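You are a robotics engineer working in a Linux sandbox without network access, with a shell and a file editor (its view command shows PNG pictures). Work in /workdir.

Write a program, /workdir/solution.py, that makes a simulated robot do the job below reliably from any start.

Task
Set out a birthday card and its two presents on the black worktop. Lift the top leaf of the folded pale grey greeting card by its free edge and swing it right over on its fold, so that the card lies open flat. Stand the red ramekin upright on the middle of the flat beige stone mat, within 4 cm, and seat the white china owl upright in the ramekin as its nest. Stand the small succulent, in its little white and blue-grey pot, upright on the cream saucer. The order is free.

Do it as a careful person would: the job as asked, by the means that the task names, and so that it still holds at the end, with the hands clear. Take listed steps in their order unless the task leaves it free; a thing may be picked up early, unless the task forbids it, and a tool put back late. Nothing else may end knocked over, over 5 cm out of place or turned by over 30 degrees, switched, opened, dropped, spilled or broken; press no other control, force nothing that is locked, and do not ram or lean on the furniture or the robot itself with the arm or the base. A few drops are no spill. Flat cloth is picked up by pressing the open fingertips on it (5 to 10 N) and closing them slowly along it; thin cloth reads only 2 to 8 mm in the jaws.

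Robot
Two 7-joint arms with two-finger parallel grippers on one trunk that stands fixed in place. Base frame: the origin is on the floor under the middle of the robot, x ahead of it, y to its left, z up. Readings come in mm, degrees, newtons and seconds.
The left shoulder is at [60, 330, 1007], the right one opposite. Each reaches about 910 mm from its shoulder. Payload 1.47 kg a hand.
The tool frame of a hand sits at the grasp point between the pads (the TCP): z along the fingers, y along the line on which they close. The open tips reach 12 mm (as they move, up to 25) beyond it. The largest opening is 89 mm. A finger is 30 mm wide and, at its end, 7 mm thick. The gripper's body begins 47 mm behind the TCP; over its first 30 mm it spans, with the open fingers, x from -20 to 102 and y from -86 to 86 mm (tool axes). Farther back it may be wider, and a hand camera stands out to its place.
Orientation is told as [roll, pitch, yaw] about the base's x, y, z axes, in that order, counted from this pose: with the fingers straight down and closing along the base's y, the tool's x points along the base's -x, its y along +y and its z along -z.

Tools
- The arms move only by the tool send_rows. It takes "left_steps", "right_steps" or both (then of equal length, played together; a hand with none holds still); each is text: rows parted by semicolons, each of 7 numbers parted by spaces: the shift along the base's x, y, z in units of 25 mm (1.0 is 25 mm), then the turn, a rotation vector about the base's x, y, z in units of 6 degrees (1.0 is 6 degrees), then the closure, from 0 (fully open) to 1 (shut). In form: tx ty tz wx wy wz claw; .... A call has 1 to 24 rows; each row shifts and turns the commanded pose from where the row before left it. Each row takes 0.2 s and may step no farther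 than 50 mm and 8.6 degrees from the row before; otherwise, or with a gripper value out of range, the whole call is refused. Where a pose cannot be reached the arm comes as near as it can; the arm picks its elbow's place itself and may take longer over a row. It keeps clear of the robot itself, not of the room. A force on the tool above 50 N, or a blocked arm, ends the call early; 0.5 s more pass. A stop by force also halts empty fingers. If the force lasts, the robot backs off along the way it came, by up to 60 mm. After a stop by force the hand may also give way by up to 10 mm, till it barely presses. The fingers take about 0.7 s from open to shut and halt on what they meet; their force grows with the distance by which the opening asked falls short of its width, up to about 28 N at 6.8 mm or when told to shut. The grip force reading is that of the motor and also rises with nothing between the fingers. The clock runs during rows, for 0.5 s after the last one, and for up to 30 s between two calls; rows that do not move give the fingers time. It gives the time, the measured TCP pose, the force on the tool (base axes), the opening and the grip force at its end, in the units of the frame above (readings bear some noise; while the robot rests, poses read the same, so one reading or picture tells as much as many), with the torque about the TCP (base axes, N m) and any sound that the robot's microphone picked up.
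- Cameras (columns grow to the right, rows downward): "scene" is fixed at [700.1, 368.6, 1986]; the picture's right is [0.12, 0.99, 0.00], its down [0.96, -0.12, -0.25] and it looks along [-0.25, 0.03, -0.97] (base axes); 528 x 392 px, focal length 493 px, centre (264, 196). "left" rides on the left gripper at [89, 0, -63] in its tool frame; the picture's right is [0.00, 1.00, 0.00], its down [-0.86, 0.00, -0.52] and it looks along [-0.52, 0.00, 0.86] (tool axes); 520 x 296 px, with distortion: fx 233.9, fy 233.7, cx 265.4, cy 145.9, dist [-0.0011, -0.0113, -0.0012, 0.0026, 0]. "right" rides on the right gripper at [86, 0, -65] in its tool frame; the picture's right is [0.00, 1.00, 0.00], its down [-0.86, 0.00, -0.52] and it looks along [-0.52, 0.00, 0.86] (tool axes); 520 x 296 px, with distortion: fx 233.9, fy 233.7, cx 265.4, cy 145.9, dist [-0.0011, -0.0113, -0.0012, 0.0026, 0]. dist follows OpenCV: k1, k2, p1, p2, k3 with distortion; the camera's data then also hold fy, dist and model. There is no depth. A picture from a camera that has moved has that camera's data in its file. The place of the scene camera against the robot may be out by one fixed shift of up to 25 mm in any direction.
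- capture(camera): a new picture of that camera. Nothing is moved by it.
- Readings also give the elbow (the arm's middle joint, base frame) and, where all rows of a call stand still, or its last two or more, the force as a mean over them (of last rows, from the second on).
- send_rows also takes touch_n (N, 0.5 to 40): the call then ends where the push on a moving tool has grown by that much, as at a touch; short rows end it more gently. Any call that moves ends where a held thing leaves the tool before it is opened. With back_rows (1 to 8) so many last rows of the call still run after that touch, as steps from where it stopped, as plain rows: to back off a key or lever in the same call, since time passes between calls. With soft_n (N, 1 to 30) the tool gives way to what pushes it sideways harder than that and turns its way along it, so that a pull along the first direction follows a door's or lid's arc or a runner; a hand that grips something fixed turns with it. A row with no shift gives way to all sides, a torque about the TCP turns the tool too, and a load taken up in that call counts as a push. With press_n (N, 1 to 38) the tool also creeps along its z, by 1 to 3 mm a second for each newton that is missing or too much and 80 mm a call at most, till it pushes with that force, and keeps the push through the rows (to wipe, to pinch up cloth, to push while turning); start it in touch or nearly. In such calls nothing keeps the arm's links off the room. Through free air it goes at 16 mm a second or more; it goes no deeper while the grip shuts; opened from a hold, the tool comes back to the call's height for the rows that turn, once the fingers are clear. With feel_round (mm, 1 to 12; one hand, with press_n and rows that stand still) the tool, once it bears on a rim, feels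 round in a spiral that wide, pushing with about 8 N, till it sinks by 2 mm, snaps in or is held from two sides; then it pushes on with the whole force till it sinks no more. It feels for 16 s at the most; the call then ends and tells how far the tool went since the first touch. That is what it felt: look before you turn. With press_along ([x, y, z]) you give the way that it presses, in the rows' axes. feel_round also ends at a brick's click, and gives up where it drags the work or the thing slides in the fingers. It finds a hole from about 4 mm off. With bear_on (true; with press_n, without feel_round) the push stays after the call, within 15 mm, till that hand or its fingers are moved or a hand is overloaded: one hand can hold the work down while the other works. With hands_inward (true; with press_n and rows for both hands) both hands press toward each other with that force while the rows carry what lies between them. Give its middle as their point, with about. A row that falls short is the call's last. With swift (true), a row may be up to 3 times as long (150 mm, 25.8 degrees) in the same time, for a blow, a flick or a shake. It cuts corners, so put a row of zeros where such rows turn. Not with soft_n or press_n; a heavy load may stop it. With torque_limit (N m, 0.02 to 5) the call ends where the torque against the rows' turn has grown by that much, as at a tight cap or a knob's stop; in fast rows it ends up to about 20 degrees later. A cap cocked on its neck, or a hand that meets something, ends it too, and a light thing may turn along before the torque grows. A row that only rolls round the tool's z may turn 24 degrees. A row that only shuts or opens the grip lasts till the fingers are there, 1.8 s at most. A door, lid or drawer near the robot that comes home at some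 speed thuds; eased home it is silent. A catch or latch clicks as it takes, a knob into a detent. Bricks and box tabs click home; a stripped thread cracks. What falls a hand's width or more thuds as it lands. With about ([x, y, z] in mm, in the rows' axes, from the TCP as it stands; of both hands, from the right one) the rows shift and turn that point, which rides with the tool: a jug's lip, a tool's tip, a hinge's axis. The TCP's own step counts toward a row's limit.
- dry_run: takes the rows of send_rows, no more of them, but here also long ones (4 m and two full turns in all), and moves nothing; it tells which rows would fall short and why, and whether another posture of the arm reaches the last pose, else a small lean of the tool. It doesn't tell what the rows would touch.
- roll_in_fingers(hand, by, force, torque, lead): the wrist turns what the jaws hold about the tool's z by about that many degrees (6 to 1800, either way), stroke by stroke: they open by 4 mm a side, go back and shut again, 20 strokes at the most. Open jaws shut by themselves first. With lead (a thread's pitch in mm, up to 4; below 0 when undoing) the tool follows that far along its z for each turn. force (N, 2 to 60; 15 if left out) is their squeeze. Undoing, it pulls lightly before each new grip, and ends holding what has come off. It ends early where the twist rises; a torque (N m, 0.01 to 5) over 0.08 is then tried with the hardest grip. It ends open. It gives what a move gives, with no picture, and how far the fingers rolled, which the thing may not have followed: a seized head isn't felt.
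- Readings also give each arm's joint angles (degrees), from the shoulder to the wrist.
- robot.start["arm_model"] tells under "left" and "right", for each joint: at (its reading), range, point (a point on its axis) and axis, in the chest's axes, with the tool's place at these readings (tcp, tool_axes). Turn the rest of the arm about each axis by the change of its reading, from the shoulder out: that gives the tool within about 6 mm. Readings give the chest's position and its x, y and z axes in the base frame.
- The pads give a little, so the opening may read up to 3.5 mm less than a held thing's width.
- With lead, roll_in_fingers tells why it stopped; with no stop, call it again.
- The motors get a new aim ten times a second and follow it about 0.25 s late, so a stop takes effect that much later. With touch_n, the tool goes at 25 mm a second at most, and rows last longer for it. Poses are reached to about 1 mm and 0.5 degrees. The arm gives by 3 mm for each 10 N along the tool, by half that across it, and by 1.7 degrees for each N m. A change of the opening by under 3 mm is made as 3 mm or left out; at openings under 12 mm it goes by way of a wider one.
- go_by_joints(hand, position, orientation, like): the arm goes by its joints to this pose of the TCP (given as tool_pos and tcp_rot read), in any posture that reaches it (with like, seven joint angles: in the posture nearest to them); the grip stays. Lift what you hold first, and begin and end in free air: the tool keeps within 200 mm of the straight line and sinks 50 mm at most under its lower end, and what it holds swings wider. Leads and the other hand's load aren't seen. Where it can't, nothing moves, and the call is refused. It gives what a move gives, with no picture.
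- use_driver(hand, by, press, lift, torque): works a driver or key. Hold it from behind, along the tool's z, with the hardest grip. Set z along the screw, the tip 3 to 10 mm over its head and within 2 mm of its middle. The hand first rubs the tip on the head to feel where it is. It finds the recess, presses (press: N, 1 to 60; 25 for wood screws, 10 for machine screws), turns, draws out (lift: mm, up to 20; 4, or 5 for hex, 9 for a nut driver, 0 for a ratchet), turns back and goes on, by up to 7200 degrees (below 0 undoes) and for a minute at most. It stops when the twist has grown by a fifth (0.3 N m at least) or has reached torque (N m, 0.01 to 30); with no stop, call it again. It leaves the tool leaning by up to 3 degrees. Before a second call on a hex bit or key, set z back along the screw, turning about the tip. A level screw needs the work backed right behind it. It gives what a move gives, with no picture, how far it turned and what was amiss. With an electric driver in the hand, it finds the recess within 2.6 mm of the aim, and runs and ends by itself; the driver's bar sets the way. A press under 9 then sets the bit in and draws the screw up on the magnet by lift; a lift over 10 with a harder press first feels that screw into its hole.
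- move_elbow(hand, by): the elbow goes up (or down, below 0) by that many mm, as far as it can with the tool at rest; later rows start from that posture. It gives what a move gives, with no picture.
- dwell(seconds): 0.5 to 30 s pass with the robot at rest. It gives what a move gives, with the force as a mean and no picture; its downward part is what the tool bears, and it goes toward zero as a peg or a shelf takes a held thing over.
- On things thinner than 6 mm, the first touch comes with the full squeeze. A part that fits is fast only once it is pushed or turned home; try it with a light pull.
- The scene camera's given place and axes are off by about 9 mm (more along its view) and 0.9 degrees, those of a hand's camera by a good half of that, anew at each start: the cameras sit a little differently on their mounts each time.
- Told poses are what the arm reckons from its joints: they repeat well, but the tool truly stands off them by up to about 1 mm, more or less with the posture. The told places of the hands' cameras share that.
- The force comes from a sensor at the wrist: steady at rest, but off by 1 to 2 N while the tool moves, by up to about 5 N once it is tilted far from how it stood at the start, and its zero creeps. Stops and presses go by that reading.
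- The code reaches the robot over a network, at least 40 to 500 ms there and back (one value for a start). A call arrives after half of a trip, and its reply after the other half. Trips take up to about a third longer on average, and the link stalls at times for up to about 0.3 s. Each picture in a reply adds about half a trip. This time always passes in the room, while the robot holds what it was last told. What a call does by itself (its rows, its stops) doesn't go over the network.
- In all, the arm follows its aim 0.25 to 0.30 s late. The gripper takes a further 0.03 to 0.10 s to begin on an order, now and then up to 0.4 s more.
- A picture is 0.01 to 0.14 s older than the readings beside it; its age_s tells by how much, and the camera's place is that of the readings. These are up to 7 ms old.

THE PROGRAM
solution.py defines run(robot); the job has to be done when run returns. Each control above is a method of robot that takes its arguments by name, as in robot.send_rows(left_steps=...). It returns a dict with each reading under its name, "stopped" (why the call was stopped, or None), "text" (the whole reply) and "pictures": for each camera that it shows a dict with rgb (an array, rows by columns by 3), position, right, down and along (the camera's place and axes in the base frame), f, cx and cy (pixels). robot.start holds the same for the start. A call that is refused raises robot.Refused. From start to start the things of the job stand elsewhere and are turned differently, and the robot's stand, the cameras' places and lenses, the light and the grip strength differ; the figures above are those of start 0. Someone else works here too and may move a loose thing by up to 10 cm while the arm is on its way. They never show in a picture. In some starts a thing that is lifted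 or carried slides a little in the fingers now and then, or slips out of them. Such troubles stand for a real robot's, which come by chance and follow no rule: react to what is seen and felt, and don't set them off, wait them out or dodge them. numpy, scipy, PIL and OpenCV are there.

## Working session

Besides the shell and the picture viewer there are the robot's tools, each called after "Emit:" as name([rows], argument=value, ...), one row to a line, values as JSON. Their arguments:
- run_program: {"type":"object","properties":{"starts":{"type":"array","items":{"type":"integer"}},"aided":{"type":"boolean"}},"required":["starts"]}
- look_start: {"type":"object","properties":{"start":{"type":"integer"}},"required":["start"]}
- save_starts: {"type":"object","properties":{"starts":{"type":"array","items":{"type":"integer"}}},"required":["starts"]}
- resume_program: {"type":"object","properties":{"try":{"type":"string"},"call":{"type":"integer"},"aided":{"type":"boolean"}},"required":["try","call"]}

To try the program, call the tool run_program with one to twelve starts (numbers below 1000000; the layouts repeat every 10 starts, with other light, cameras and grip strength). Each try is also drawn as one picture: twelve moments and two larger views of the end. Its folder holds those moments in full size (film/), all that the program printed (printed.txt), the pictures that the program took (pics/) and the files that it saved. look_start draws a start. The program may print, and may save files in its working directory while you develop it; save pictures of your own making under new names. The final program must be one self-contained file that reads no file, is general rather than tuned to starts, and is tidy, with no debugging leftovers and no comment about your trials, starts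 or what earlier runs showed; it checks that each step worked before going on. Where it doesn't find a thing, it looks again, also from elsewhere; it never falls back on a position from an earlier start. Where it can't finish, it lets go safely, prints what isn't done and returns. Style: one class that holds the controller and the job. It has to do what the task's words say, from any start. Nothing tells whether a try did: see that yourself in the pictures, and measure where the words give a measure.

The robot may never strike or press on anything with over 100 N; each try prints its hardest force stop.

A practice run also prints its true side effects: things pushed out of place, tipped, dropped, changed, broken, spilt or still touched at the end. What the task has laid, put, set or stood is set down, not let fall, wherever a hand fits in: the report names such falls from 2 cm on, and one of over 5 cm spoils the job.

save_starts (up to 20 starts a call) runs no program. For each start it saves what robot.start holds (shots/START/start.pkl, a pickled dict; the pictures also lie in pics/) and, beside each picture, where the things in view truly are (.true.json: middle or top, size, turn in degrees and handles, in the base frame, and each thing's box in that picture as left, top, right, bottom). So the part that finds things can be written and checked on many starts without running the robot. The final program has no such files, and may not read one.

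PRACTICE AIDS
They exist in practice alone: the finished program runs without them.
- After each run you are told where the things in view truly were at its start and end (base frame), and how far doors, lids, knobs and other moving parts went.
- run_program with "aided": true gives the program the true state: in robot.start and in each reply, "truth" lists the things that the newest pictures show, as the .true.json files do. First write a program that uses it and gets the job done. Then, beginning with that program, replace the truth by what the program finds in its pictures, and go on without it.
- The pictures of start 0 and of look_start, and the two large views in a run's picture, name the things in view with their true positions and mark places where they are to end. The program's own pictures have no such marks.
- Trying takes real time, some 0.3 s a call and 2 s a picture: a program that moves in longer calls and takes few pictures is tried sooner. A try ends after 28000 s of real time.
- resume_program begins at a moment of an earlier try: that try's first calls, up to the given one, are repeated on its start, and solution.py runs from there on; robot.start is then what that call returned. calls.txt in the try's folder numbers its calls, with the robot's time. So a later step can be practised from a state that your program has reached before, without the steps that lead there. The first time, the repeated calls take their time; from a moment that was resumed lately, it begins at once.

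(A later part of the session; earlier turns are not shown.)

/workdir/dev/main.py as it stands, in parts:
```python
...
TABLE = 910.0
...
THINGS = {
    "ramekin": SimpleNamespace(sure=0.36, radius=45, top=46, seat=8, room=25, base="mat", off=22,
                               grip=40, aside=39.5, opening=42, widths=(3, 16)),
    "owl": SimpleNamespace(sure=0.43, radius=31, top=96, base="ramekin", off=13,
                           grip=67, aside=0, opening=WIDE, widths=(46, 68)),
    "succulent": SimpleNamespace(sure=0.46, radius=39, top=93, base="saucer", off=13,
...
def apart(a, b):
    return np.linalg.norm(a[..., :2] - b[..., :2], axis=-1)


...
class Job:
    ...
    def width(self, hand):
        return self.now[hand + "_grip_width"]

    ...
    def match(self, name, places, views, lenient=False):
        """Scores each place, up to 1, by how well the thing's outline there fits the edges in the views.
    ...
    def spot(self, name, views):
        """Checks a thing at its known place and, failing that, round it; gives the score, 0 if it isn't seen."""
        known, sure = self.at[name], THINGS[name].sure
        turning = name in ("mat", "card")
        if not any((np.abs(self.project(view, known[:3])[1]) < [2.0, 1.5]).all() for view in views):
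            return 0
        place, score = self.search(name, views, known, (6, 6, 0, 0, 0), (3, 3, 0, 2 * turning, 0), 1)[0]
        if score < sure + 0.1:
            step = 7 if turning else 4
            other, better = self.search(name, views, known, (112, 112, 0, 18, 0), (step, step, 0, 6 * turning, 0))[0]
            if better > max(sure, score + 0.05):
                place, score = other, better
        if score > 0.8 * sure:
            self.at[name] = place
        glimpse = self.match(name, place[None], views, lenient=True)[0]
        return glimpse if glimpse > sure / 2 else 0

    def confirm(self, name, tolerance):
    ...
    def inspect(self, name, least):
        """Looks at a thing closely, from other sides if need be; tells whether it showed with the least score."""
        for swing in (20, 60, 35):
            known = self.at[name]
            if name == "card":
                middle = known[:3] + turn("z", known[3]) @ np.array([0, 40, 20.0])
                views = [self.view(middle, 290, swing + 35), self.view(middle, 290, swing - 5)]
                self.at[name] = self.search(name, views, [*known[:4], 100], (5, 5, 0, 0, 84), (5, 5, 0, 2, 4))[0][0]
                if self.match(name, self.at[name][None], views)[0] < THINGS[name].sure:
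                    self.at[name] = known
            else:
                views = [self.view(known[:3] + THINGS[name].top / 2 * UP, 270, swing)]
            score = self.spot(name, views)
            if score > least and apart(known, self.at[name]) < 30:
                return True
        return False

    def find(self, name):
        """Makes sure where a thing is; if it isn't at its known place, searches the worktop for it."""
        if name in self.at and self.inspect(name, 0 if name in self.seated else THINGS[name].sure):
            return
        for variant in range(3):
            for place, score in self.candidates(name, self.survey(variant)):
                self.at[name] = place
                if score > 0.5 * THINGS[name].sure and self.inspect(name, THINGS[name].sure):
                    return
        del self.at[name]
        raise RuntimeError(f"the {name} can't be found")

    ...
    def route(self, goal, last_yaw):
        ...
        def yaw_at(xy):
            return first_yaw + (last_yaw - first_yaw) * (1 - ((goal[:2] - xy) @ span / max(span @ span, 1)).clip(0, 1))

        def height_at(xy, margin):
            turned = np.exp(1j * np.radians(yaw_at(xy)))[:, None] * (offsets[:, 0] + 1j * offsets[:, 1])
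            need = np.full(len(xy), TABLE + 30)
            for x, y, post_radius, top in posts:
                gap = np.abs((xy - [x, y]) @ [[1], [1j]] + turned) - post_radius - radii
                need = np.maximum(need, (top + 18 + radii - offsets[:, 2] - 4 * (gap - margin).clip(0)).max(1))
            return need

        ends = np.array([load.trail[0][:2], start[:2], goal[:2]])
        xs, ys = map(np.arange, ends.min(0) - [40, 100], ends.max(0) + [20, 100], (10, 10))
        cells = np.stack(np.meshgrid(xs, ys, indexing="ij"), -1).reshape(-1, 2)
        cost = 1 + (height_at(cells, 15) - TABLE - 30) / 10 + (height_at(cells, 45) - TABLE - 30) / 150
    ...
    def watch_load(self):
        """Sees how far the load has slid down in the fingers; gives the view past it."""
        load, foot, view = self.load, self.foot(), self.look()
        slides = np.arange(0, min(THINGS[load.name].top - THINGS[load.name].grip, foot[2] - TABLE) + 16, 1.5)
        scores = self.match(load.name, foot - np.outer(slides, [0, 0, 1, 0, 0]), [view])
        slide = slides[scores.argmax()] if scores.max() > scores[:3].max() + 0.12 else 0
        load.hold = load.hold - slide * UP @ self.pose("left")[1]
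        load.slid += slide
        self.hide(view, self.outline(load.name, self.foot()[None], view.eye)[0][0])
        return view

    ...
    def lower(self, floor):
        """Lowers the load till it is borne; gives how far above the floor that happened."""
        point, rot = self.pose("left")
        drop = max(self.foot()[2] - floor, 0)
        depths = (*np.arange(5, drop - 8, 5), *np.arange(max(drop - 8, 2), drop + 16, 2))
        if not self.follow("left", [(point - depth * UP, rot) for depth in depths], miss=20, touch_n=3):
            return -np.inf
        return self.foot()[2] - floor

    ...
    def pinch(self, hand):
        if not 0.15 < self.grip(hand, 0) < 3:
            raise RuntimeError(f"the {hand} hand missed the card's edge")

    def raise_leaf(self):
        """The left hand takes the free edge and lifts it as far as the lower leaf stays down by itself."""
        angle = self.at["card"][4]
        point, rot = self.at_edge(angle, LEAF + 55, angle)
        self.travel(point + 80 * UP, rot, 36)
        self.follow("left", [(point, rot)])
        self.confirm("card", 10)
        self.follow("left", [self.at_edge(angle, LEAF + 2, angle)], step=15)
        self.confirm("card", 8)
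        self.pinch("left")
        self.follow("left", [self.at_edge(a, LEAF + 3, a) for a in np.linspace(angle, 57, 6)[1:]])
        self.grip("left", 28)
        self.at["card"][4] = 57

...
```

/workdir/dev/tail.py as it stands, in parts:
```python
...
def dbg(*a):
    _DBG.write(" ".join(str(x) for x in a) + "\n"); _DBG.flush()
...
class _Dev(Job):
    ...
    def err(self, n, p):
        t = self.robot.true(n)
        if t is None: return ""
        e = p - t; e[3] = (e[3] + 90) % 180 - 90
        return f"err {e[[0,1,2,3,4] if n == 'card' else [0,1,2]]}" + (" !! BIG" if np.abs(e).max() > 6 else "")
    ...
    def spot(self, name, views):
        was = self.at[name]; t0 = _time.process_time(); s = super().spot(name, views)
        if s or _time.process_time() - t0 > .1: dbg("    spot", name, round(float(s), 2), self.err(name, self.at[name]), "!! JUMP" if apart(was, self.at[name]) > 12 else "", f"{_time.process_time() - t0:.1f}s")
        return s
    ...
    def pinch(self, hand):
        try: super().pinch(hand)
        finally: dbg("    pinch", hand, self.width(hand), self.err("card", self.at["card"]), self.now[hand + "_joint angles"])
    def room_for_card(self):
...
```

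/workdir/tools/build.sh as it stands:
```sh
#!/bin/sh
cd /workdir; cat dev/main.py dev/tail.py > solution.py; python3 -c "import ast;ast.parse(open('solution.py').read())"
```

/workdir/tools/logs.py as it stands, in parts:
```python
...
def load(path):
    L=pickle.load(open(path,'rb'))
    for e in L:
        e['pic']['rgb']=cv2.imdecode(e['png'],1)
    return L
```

```bash
cd /workdir; python3 - <<'EOF'
s=open('dev/main.py').read()
def rep(a,b,n=1):
    global s
    assert s.count(a)==n,(a,s.count(a))
    s=s.replace(a,b)
rep('''        """Checks a thing at its known place and, failing that, round it; gives the score, 0 if it isn't seen."""''',
    '''        """Looks for a thing at its known place and, failing that, round it; tells whether it shows."""''')
rep('''for view in views):
            return 0
''','''for view in views):
            return False
''')
rep('''        glimpse = self.match(name, place[None], views, lenient=True)[0]
        return glimpse if glimpse > sure / 2 else 0
''','''        return self.match(name, place[None], views, lenient=True)[0] > 0.6 * sure
''')
rep('''            score = self.spot(name, views)
            if score > least and apart(known, self.at[name]) < 30:
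                return True
''','''            if self.spot(name, views) and apart(known, self.at[name]) < 30:
                if self.match(name, self.at[name][None], views)[0] > least:
                    return True
''')
rep('''        if name in self.at and self.inspect(name, 0 if name in self.seated else THINGS[name].sure):
            return
''','''        sure = THINGS[name].sure
        if name in self.at and self.inspect(name, 0 if name in self.seated else 0.75 * sure):
            return
''')
rep("if score > 0.5 * THINGS[name].sure and self.inspect(name, THINGS[name].sure):","if score > 0.5 * sure and self.inspect(name, sure * (1 - 0.1 * variant)):")
rep("if scores.max() > scores[:3].max() + 0.12 else 0","if scores.max() > max(scores[:3].max() + 0.12, 0.3) else 0")
rep('''        def height_at(xy, margin):
            turned = np.exp(1j * np.radians(yaw_at(xy)))[:, None] * (offsets[:, 0] + 1j * offsets[:, 1])
            need = np.full(len(xy), TABLE + 30)
            for x, y, post_radius, top in posts:
                gap = np.abs((xy - [x, y]) @ [[1], [1j]] + turned) - post_radius - radii
                need = np.maximum(need, (top + 18 + radii - offsets[:, 2] - 4 * (gap - margin).clip(0)).max(1))
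            return need
''','''        def height_at(xy, margin):
            """A post asks for height where the hand or its load is near it, and nearer than when it was picked up."""
            xy = np.vstack([load.trail[1][:2], xy])
            turned = np.exp(1j * np.radians(yaw_at(xy)))[:, None] * (offsets[:, 0] + 1j * offsets[:, 1])
            need = np.full(len(xy), TABLE + 30)
            for x, y, post_radius, top in posts:
                gap = np.abs((xy - [x, y]) @ [[1], [1j]] + turned) - post_radius - radii
                over = top + 18 + radii - offsets[:, 2] - 4 * (gap - margin).clip(0)
                need = np.maximum(need, (over * (gap < np.maximum(gap[0] - 1, 9))).max(1))
            return need[1:]
''')
rep('''np.arange(max(drop - 8, 2), drop + 16, 2))''','''np.arange(max(drop - 8, 2), point[2] - floor - 22, 2))''')
rep('''np.linspace(angle, 57, 6)[1:]])''','''np.linspace(angle, 57, 23)[1:]])''')
open('dev/main.py','w').write(s)
t=open('dev/tail.py').read()
t=t.replace('''if s or _time.process_time() - t0 > .1: dbg("    spot", name, round(float(s), 2),''','''if s or _time.process_time() - t0 > .1: dbg("    spot", name, "seen" if s else "no", round(float(self.match(name, self.at[name][None], views)[0]), 2), round(float(self.match(name, self.at[name][None], views, True)[0]), 2),''')
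t=t.replace('''try: super().pinch(hand)
        finally: dbg("    pinch", hand, self.width(hand), self.err("card", self.at["card"]),''','''try: super().pinch(hand)
        finally: dbg("    pinch", hand, self.width(hand), self.err("card", self.at["card"]).replace("!! BIG", ""),''')
open('dev/tail.py','w').write(t)
EOF
sh tools/build.sh; sed -n '/def lift_leaf/,/def swing_leaf/p' dev/m3.py
```

```text
    def lift_leaf(self):
        self.opening["left"] = 36
        point, rot = self.edge(self.card[2], LEAF + 55)
        self.follow("left", [(point + 80 * UP, rot), (point, rot)])
        was = self.card[0]
        self.look("card near"); self.st("near")
        if np.linalg.norm(was - self.card[0]) > 10: raise Trouble("card moved")
        angle = self.card[2]
        self.follow("left", [self.edge(angle, LEAF + 2)], step=15)
        self.look("card between"); self.st("between")
        if np.linalg.norm(was - self.card[0]) > 10: raise Trouble("card moved")
        self.busy = "card"
        self.grip("left", 0); self.st("pinch")
        hinge, heading, _ = self.card
        gap = self.at["saucer"][:2] - hinge[:2]
        near = np.hypot(max(abs(gap[0]) - SPINE / 2, 0), max(abs(gap[1] + LEAF / 2) - LEAF / 2, 0)) - 75
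        shift = np.array([-max(0, 14 - near), 0, 0])
        print("saucer gap", round(near, 1))
        for a in np.linspace(angle, 57, 4)[1:]:
            p, r = self.edge(a, LEAF + 3)
            self.follow("left", [(p + shift * (a - angle) / (57 - angle), r)], step=12); self.st("lift")
        self.grip("left", 28); self.st("let go")
        p, r = self.pose("left")
        self.follow("left", [(p - 50 * r[:, 2], r)], step=15)

    def swing_leaf(self):
```

Emit:
run_program(starts=[63,68,69,70,74,72], aided=true)

```text
start 63: the program ran to its end; ended at 352 s after 202 calls; force stops 0; side effects: none; picture: runs/014_start63/film.png
truly, at the start (base frame, mm): greeting card back leaf middle [350.0, 145.0, 951.0], turned to 31.9 degrees (shut 0.0, open 180.0); ramekin middle [326.0, 316.0, 933.0], turned 58.0 degrees; stone plant mat middle [464.0, 651.0, 914.0], turned 103.0 degrees; white china owl middle [631.0, 456.0, 958.0], turned -5.0 degrees; ramekin top [326.0, 316.0, 918.0], turned 58.0 degrees; small succulent middle [522.0, 316.0, 956.0], turned -113.0 degrees; saucer top [627.0, -34.0, 916.0], turned -95.0 degrees; scone middle [638.0, -368.0, 985.0]; scone middle [679.0, -396.0, 1024.0]; scone middle [693.0, -433.0, 1064.0]; scone middle [678.0, -436.0, 985.0]; greeting card middle [350.0, 157.0, 910.0], turned 0.0 degrees; grey butter dish cover middle [715.0, -258.0, 1010.0], turned -88.0 degrees; scone middle [704.0, -474.0, 1024.0]; scone middle [718.0, -370.0, 985.0]; rear left hob knob middle [310.0, -325.0, 862.0], turned to 0.0 degrees (shut 0.0, open -270.0)
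truly, at the end (base frame, mm): greeting card back leaf middle [351.0, 8.0, 910.0], turned to 180.0 degrees (shut 0.0, open 180.0); ramekin middle [463.0, 650.0, 941.0], turned 82.0 degrees; stone plant mat middle [464.0, 651.0, 914.0], turned 103.0 degrees; white china owl middle [462.0, 650.0, 974.0], turned 7.0 degrees; small succulent middle [626.0, -35.0, 963.0], turned -144.0 degrees; saucer top [627.0, -34.0, 916.0], turned -95.0 degrees; scone middle [638.0, -368.0, 985.0]; scone middle [679.0, -396.0, 1024.0]; scone middle [693.0, -433.0, 1064.0]; scone middle [678.0, -436.0, 985.0]; grey butter dish cover middle [715.0, -258.0, 1010.0], turned -88.0 degrees; scone middle [704.0, -474.0, 1024.0]; greeting card middle [352.0, 156.0, 910.0], turned 0.0 degrees; scone middle [718.0, -370.0, 985.0]; rear left hob knob middle [310.0, -325.0, 862.0], turned to 0.0 degrees (shut 0.0, open -270.0); grey butter dish middle [715.0, -258.0, 974.0], turned -88.0 degrees
truly, parts that move: greeting card back leaf turns from 0 (shut) to 180 (open) degrees: 31.9 at the start, 31.9 to 180 on the way, 180 at the end; rear left hob knob turns from 0 (shut) to -270 (open) degrees: 0 at the start, 0 to 0 on the way, 0 at the end; left unit top drawer slides from 0 (shut) to 420 (open) mm: 0 at the start, 0 to 0 on the way, 0 at the end; star lamp button slides from 0 (shut) to 4 (open) mm: -0 at the start, -0 to -0 on the way, -0 at the end; front left hob knob turns from 0 (shut) to -270 (open) degrees: 0 at the start, 0 to 0 on the way, 0 at the end; rear right hob knob turns from 0 (shut) to -270 (open) degrees: 0 at the start, 0 to 0 on the way, 0 at the end; front right hob knob turns from 0 (shut) to -270 (open) degrees: 0 at the start, 0 to 0 on the way, 0 at the end
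Trouble: the ramekin is no longer where it was
All done.

start 68: the program ran to its end; ended at 3303 s after 1724 calls; force stops 0; side effects: card was pushed out of place; picture: runs/014_start68/film.png
truly, at the start (base frame, mm): greeting card back leaf middle [400.0, 195.0, 951.0], turned to 31.9 degrees (shut 0.0, open 180.0); ramekin middle [365.0, 375.0, 933.0], turned 75.0 degrees; stone plant mat middle [604.0, 716.0, 914.0], turned -110.0 degrees; white china owl middle [673.0, 504.0, 958.0], turned -85.0 degrees; ramekin top [365.0, 375.0, 918.0], turned 75.0 degrees; small succulent middle [568.0, 341.0, 956.0], turned 21.0 degrees; saucer top [675.0, 107.0, 916.0], turned 39.0 degrees; greeting card middle [400.0, 207.0, 910.0], turned 0.0 degrees; front left hob knob middle [360.0, -205.0, 862.0], turned to 0.0 degrees (shut 0.0, open -270.0); rear left hob knob middle [360.0, -275.0, 862.0], turned to 0.0 degrees (shut 0.0, open -270.0); saucer middle [675.0, 107.0, 920.0], turned 39.0 degrees
truly, at the end (base frame, mm): greeting card back leaf middle [419.0, 80.0, 984.0], turned to 81.5 degrees (shut 0.0, open 180.0); ramekin middle [366.0, 375.0, 933.0], turned 76.0 degrees; stone plant mat middle [604.0, 716.0, 914.0], turned -110.0 degrees; white china owl middle [667.0, 412.0, 958.0], turned 100.0 degrees; ramekin top [366.0, 375.0, 918.0], turned 76.0 degrees; small succulent middle [677.0, 105.0, 963.0], turned 0.0 degrees; saucer top [675.0, 107.0, 916.0], turned 39.0 degrees; scone middle [688.0, -318.0, 985.0]; scone middle [743.0, -383.0, 1064.0]; scone middle [729.0, -346.0, 1024.0]; greeting card middle [419.0, 144.0, 910.0], turned -1.0 degrees; rear right hob knob middle [360.0, -345.0, 862.0], turned to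 0.0 degrees (shut 0.0, open -270.0); rear left hob knob middle [360.0, -275.0, 862.0], turned to 0.0 degrees (shut 0.0, open -270.0); front right hob knob middle [360.0, -415.0, 862.0], turned to 0.0 degrees (shut 0.0, open -270.0); front left hob knob middle [360.0, -205.0, 862.0], turned to 0.0 degrees (shut 0.0, open -270.0); scone middle [754.0, -424.0, 1024.0]
truly, parts that move: greeting card back leaf turns from 0 (shut) to 180 (open) degrees: 31.9 at the start, 31.9 to 81.5 on the way, 81.5 at the end; front left hob knob turns from 0 (shut) to -270 (open) degrees: 0 at the start, 0 to 0 on the way, 0 at the end; rear left hob knob turns from 0 (shut) to -270 (open) degrees: 0 at the start, 0 to 0 on the way, 0 at the end; rear right hob knob turns from 0 (shut) to -270 (open) degrees: 0 at the start, 0 to 0 on the way, 0 at the end; front right hob knob turns from 0 (shut) to -270 (open) degrees: 0 at the start, 0 to 0 on the way, 0 at the end; left unit top drawer slides from 0 (shut) to 420 (open) mm: 0 at the start, 0 to 0 on the way, 0 at the end; star lamp button slides from 0 (shut) to 4 (open) mm: -0 at the start, -0 to -0 on the way, -0 at the end; left unit middle drawer slides from 0 (shut) to 420 (open) mm: 0 at the start, 0 to 0 on the way, 0 at the end
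Trouble: the views of the ramekin don't agree
Trouble: the views of the ramekin don't agree
Trouble: the views of the ramekin don't agree
Trouble: the ramekin doesn't show from all sides
Trouble: the views of the ramekin don't agree
Trouble: the views of the ramekin don't agree
Trouble: the fingers touched something on their way round the ramekin
Trouble: the ramekin is no longer where it was
Trouble: the ramekin is no longer where it was
Trouble: the ramekin is no longer where it was
Trouble: the ramekin is no longer where it was
Trouble: the ramekin is no longer where it was
Trouble: the owl didn't come to stand on the ramekin
Trouble: the owl didn't come to stand on the ramekin
Trouble: the owl didn't come to stand on the ramekin
Trouble: the owl didn't come to stand on the ramekin
Trouble: the owl slid in the fingers
Trouble: the owl didn't come to stand on the ramekin
Trouble: the right hand missed the card's edge
Trouble: the card can't be found
Trouble: the card can't be found
Trouble: the card can't be found
Trouble: the card can't be found
Trouble: the card can't be found
Trouble: the card can't be found
Trouble: the card can't be found
Trouble: the card can't be found
Trouble: the card can't be found
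Trouble: the card can't be found
Trouble: the card can't be found
Not done: the ramekin on the mat, the owl in the ramekin, the card open flat

start 69: the program ran to its end; ended at 941 s after 548 calls; force stops 0; side effects: none; picture: runs/014_start69/film.png
truly, at the start (base frame, mm): greeting card back leaf middle [400.0, 195.0, 951.0], turned to 31.9 degrees (shut 0.0, open 180.0); ramekin middle [355.0, 439.0, 933.0], turned -84.0 degrees; stone plant mat middle [294.0, 657.0, 914.0], turned -134.0 degrees; white china owl middle [613.0, 461.0, 958.0], turned 170.0 degrees; ramekin top [355.0, 439.0, 918.0], turned -84.0 degrees; small succulent middle [572.0, 194.0, 956.0], turned -89.0 degrees; saucer top [533.0, 12.0, 916.0], turned -98.0 degrees; greeting card middle [400.0, 207.0, 910.0], turned 0.0 degrees; saucer middle [533.0, 12.0, 920.0], turned -98.0 degrees; front left hob knob middle [360.0, -205.0, 862.0], turned to 0.0 degrees (shut 0.0, open -270.0); rear left hob knob middle [360.0, -275.0, 862.0], turned to 0.0 degrees (shut 0.0, open -270.0)
truly, at the end (base frame, mm): greeting card back leaf middle [400.0, 195.0, 951.0], turned to 31.9 degrees (shut 0.0, open 180.0); ramekin middle [355.0, 439.0, 933.0], turned -84.0 degrees; stone plant mat middle [294.0, 657.0, 914.0], turned -134.0 degrees; white china owl middle [657.0, 228.0, 958.0], turned 172.0 degrees; ramekin top [355.0, 439.0, 918.0], turned -84.0 degrees; small succulent middle [535.0, 9.0, 963.0], turned 154.0 degrees; saucer top [533.0, 12.0, 916.0], turned -98.0 degrees; greeting card middle [400.0, 207.0, 910.0], turned 0.0 degrees; scone middle [688.0, -318.0, 985.0]; scone middle [743.0, -383.0, 1064.0]; scone middle [729.0, -346.0, 1024.0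]; rear right hob knob middle [360.0, -345.0, 862.0], turned to 0.0 degrees (shut 0.0, open -270.0); rear left hob knob middle [360.0, -275.0, 862.0], turned to 0.0 degrees (shut 0.0, open -270.0); front right hob knob middle [360.0, -415.0, 862.0], turned to 0.0 degrees (shut 0.0, open -270.0); scone middle [728.0, -386.0, 985.0]; front left hob knob middle [360.0, -205.0, 862.0], turned to 0.0 degrees (shut 0.0, open -270.0)
truly, parts that move: greeting card back leaf turns from 0 (shut) to 180 (open) degrees: 31.9 at the start, 31.9 to 31.9 on the way, 31.9 at the end; front left hob knob turns from 0 (shut) to -270 (open) degrees: 0 at the start, 0 to 0 on the way, 0 at the end; rear left hob knob turns from 0 (shut) to -270 (open) degrees: 0 at the start, 0 to 0 on the way, 0 at the end; rear right hob knob turns from 0 (shut) to -270 (open) degrees: 0 at the start, 0 to 0 on the way, 0 at the end; front right hob knob turns from 0 (shut) to -270 (open) degrees: 0 at the start, 0 to 0 on the way, 0 at the end; top left oven knob turns from 0 (shut) to 270 (open) degrees: 0 at the start, 0 to 0 on the way, 0 at the end; left unit top drawer slides from 0 (shut) to 420 (open) mm: 0 at the start, 0 to 0 on the way, 0 at the end; star lamp button slides from 0 (shut) to 4 (open) mm: -0 at the start, -0 to -0 on the way, -0 at the end
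Trouble: the views of the ramekin don't agree
Trouble: the ramekin doesn't show from all sides
Trouble: the ramekin doesn't show from all sides
Trouble: the views of the ramekin don't agree
Trouble: the views of the ramekin don't agree
Trouble: the ramekin doesn't show from all sides
Trouble: the left hand fell short
Trouble: the fingers touched something on their way round the ramekin
Trouble: the fingers touched something on their way round the ramekin
Trouble: the left hand fell short
Trouble: the fingers touched something on their way round the ramekin
Trouble: the left hand fell short
Trouble: the fingers touched something on their way round the ramekin
Trouble: the left hand fell short
Trouble: the fingers touched something on their way round the ramekin
Trouble: the left hand fell short
Trouble: the fingers touched something on their way round the ramekin
Trouble: the left hand fell short
Trouble: the owl didn't come to stand on the ramekin
Trouble: the left hand fell short
Trouble: the fingers touched something on their way round the owl
Trouble: the left hand fell short
Trouble: the owl didn't come to stand on the ramekin
Trouble: the left hand fell short
Trouble: the owl didn't come to stand on the ramekin
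Trouble: the left hand fell short
Trouble: the owl is no longer where it was
Trouble: the left hand fell short
Trouble: the owl is no longer where it was
Trouble: the left hand fell short
Trouble: the left hand fell short
Trouble: the left hand fell short
Trouble: the left hand fell short
Trouble: the left hand fell short
Trouble: the left hand fell short
Trouble: the left hand fell short
Trouble: the left hand fell short
Trouble: the left hand fell short
Trouble: the left hand fell short
Trouble: the left hand fell short
Trouble: the left hand fell short
Trouble: the left hand fell short
Trouble: the left hand fell short
Not done: the ramekin on the mat, the owl in the ramekin, the card open flat

start 70: the program ran to its end; ended at 248 s after 154 calls; force stops 0; side effects: none; picture: runs/014_start70/film.png
truly, at the start (base frame, mm): greeting card back leaf middle [400.0, 195.0, 951.0], turned to 31.9 degrees (shut 0.0, open 180.0); ramekin middle [405.0, 435.0, 933.0], turned 44.0 degrees; stone plant mat middle [540.0, 748.0, 914.0], turned 1.0 degrees; white china owl middle [672.0, 416.0, 958.0], turned -82.0 degrees; ramekin top [405.0, 435.0, 918.0], turned 44.0 degrees; small succulent middle [560.0, 390.0, 956.0], turned -124.0 degrees; saucer top [682.0, 184.0, 916.0], turned 166.0 degrees; greeting card middle [400.0, 207.0, 910.0], turned 0.0 degrees; front left hob knob middle [360.0, -205.0, 862.0], turned to 0.0 degrees (shut 0.0, open -270.0); rear left hob knob middle [360.0, -275.0, 862.0], turned to 0.0 degrees (shut 0.0, open -270.0)
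truly, at the end (base frame, mm): greeting card back leaf middle [395.0, 59.0, 910.0], turned to 180.0 degrees (shut 0.0, open 180.0); ramekin middle [538.0, 747.0, 941.0], turned 54.0 degrees; stone plant mat middle [540.0, 748.0, 914.0], turned 1.0 degrees; white china owl middle [535.0, 745.0, 974.0], turned -64.0 degrees; small succulent middle [680.0, 186.0, 963.0], turned -144.0 degrees; greeting card middle [401.0, 207.0, 910.0], turned -2.0 degrees; scone middle [688.0, -318.0, 985.0]; scone middle [743.0, -383.0, 1064.0]; scone middle [729.0, -346.0, 1024.0]; rear right hob knob middle [360.0, -345.0, 862.0], turned to 0.0 degrees (shut 0.0, open -270.0); rear left hob knob middle [360.0, -275.0, 862.0], turned to 0.0 degrees (shut 0.0, open -270.0); front right hob knob middle [360.0, -415.0, 862.0], turned to 0.0 degrees (shut 0.0, open -270.0); scone middle [728.0, -386.0, 985.0]; front left hob knob middle [360.0, -205.0, 862.0], turned to 0.0 degrees (shut 0.0, open -270.0); scone middle [732.0, -465.0, 985.0]; top left oven knob middle [360.0, -505.0, 862.0], turned to 0.0 degrees (shut 0.0, open 270.0)
truly, parts that move: greeting card back leaf turns from 0 (shut) to 180 (open) degrees: 31.9 at the start, 31.9 to 180 on the way, 180 at the end; front left hob knob turns from 0 (shut) to -270 (open) degrees: 0 at the start, 0 to 0 on the way, 0 at the end; rear left hob knob turns from 0 (shut) to -270 (open) degrees: 0 at the start, 0 to 0 on the way, 0 at the end; rear right hob knob turns from 0 (shut) to -270 (open) degrees: 0 at the start, 0 to 0 on the way, 0 at the end; front right hob knob turns from 0 (shut) to -270 (open) degrees: 0 at the start, 0 to 0 on the way, 0 at the end; top left oven knob turns from 0 (shut) to 270 (open) degrees: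 0 at the start, 0 to 0 on the way, 0 at the end; left unit top drawer slides from 0 (shut) to 420 (open) mm: 0 at the start, 0 to 0 on the way, 0 at the end; star lamp button slides from 0 (shut) to 4 (open) mm: -0 at the start, -0 to -0 on the way, -0 at the end
All done.

start 74: the program ran to its end; ended at 1794 s after 976 calls; force stops 0; side effects: owl tipped; picture: runs/014_start74/film.png
truly, at the start (base frame, mm): greeting card back leaf middle [400.0, 195.0, 951.0], turned to 31.9 degrees (shut 0.0, open 180.0); ramekin middle [454.0, 468.0, 933.0], turned 129.0 degrees; stone plant mat middle [570.0, 798.0, 914.0], turned 15.0 degrees; white china owl middle [644.0, 514.0, 958.0], turned 93.0 degrees; ramekin top [454.0, 468.0, 918.0], turned 129.0 degrees; small succulent middle [537.0, 212.0, 956.0], turned -53.0 degrees; saucer top [525.0, 13.0, 916.0], turned -11.0 degrees; saucer middle [525.0, 13.0, 920.0], turned -11.0 degrees; greeting card middle [400.0, 207.0, 910.0], turned 0.0 degrees; front left hob knob middle [360.0, -205.0, 862.0], turned to 0.0 degrees (shut 0.0, open -270.0); rear left hob knob middle [360.0, -275.0, 862.0], turned to 0.0 degrees (shut 0.0, open -270.0)
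truly, at the end (base frame, mm): greeting card back leaf middle [388.0, 51.0, 910.0], turned to 180.0 degrees (shut 0.0, open 180.0); ramekin middle [570.0, 797.0, 941.0], turned 128.0 degrees; stone plant mat middle [570.0, 798.0, 914.0], turned 15.0 degrees; white china owl middle [646.0, 648.0, 940.0], turned -3.0 degrees; ramekin top [570.0, 797.0, 926.0], turned 128.0 degrees; small succulent middle [525.0, 14.0, 963.0], turned -73.0 degrees; saucer top [525.0, 13.0, 916.0], turned -11.0 degrees; greeting card middle [393.0, 199.0, 910.0], turned -2.0 degrees; scone middle [688.0, -318.0, 985.0]; scone middle [743.0, -383.0, 1064.0]; scone middle [729.0, -346.0, 1024.0]; rear right hob knob middle [360.0, -345.0, 862.0], turned to 0.0 degrees (shut 0.0, open -270.0); rear left hob knob middle [360.0, -275.0, 862.0], turned to 0.0 degrees (shut 0.0, open -270.0); front right hob knob middle [360.0, -415.0, 862.0], turned to 0.0 degrees (shut 0.0, open -270.0); scone middle [728.0, -386.0, 985.0]; front left hob knob middle [360.0, -205.0, 862.0], turned to 0.0 degrees (shut 0.0, open -270.0)
truly, parts that move: greeting card back leaf turns from 0 (shut) to 180 (open) degrees: 31.9 at the start, 31.9 to 180 on the way, 180 at the end; front left hob knob turns from 0 (shut) to -270 (open) degrees: 0 at the start, 0 to 0 on the way, 0 at the end; rear left hob knob turns from 0 (shut) to -270 (open) degrees: 0 at the start, 0 to 0 on the way, 0 at the end; rear right hob knob turns from 0 (shut) to -270 (open) degrees: 0 at the start, 0 to 0 on the way, 0 at the end; front right hob knob turns from 0 (shut) to -270 (open) degrees: 0 at the start, 0 to 0 on the way, 0 at the end; top left oven knob turns from 0 (shut) to 270 (open) degrees: 0 at the start, 0 to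 0 on the way, 0 at the end; left unit top drawer slides from 0 (shut) to 420 (open) mm: 0 at the start, 0 to 0 on the way, 0 at the end; star lamp button slides from 0 (shut) to 4 (open) mm: -0 at the start, -0 to -0 on the way, -0 at the end
Trouble: stopped in row 8 (left hand): the held thing left the tool; the commanded pose is now the measured one
Trouble: the owl can't be found
Trouble: the owl can't be found
Trouble: the owl can't be found
Trouble: the owl can't be found
Trouble: the owl can't be found
Trouble: the owl can't be found
Trouble: the owl can't be found
Trouble: the owl can't be found
Trouble: the owl can't be found
Trouble: the owl can't be found
Not done: the owl in the ramekin

start 72: the program ran to its end; ended at 294 s after 177 calls; force stops 0; side effects: none; picture: runs/014_start72/film.png
truly, at the start (base frame, mm): greeting card back leaf middle [400.0, 145.0, 951.0], turned to 31.9 degrees (shut 0.0, open 180.0); ramekin middle [476.0, 407.0, 933.0], turned -150.0 degrees; stone plant mat middle [552.0, 748.0, 914.0], turned 148.0 degrees; white china owl middle [613.0, 456.0, 958.0], turned -79.0 degrees; ramekin top [476.0, 407.0, 918.0], turned -150.0 degrees; small succulent middle [636.0, 343.0, 956.0], turned -139.0 degrees; saucer top [649.0, 63.0, 916.0], turned 18.0 degrees; greeting card middle [400.0, 157.0, 910.0], turned 0.0 degrees; saucer middle [649.0, 63.0, 920.0], turned 18.0 degrees; front left hob knob middle [360.0, -255.0, 862.0], turned to 0.0 degrees (shut 0.0, open -270.0); rear left hob knob middle [360.0, -325.0, 862.0], turned to 0.0 degrees (shut 0.0, open -270.0)
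truly, at the end (base frame, mm): greeting card back leaf middle [399.0, 12.0, 910.0], turned to 180.0 degrees (shut 0.0, open 180.0); ramekin middle [553.0, 746.0, 941.0], turned -130.0 degrees; stone plant mat middle [552.0, 748.0, 914.0], turned 148.0 degrees; white china owl middle [550.0, 747.0, 974.0], turned -64.0 degrees; small succulent middle [649.0, 63.0, 963.0], turned -166.0 degrees; scone middle [688.0, -368.0, 985.0]; greeting card middle [399.0, 160.0, 910.0], turned 0.0 degrees; scone middle [729.0, -396.0, 1024.0]; rear left hob knob middle [360.0, -325.0, 862.0], turned to 0.0 degrees (shut 0.0, open -270.0); scone middle [743.0, -433.0, 1064.0]; rear right hob knob middle [360.0, -395.0, 862.0], turned to 0.0 degrees (shut 0.0, open -270.0); front left hob knob middle [360.0, -255.0, 862.0], turned to 0.0 degrees (shut 0.0, open -270.0); front right hob knob middle [360.0, -465.0, 862.0], turned to 0.0 degrees (shut 0.0, open -270.0); scone middle [728.0, -436.0, 985.0]; grey butter dish cover middle [765.0, -258.0, 1010.0], turned -88.0 degrees; scone middle [754.0, -474.0, 1024.0]
truly, parts that move: greeting card back leaf turns from 0 (shut) to 180 (open) degrees: 31.9 at the start, 31.9 to 180 on the way, 180 at the end; front left hob knob turns from 0 (shut) to -270 (open) degrees: 0 at the start, 0 to 0 on the way, 0 at the end; rear left hob knob turns from 0 (shut) to -270 (open) degrees: 0 at the start, 0 to 0 on the way, 0 at the end; rear right hob knob turns from 0 (shut) to -270 (open) degrees: 0 at the start, 0 to 0 on the way, 0 at the end; front right hob knob turns from 0 (shut) to -270 (open) degrees: 0 at the start, 0 to 0 on the way, 0 at the end; left unit top drawer slides from 0 (shut) to 420 (open) mm: 0 at the start, 0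 to 0 on the way, 0 at the end; star lamp button slides from 0 (shut) to 4 (open) mm: -0 at the start, -0 to -0 on the way, -0 at the end
Trouble: the ramekin is no longer where it was
All done.
```

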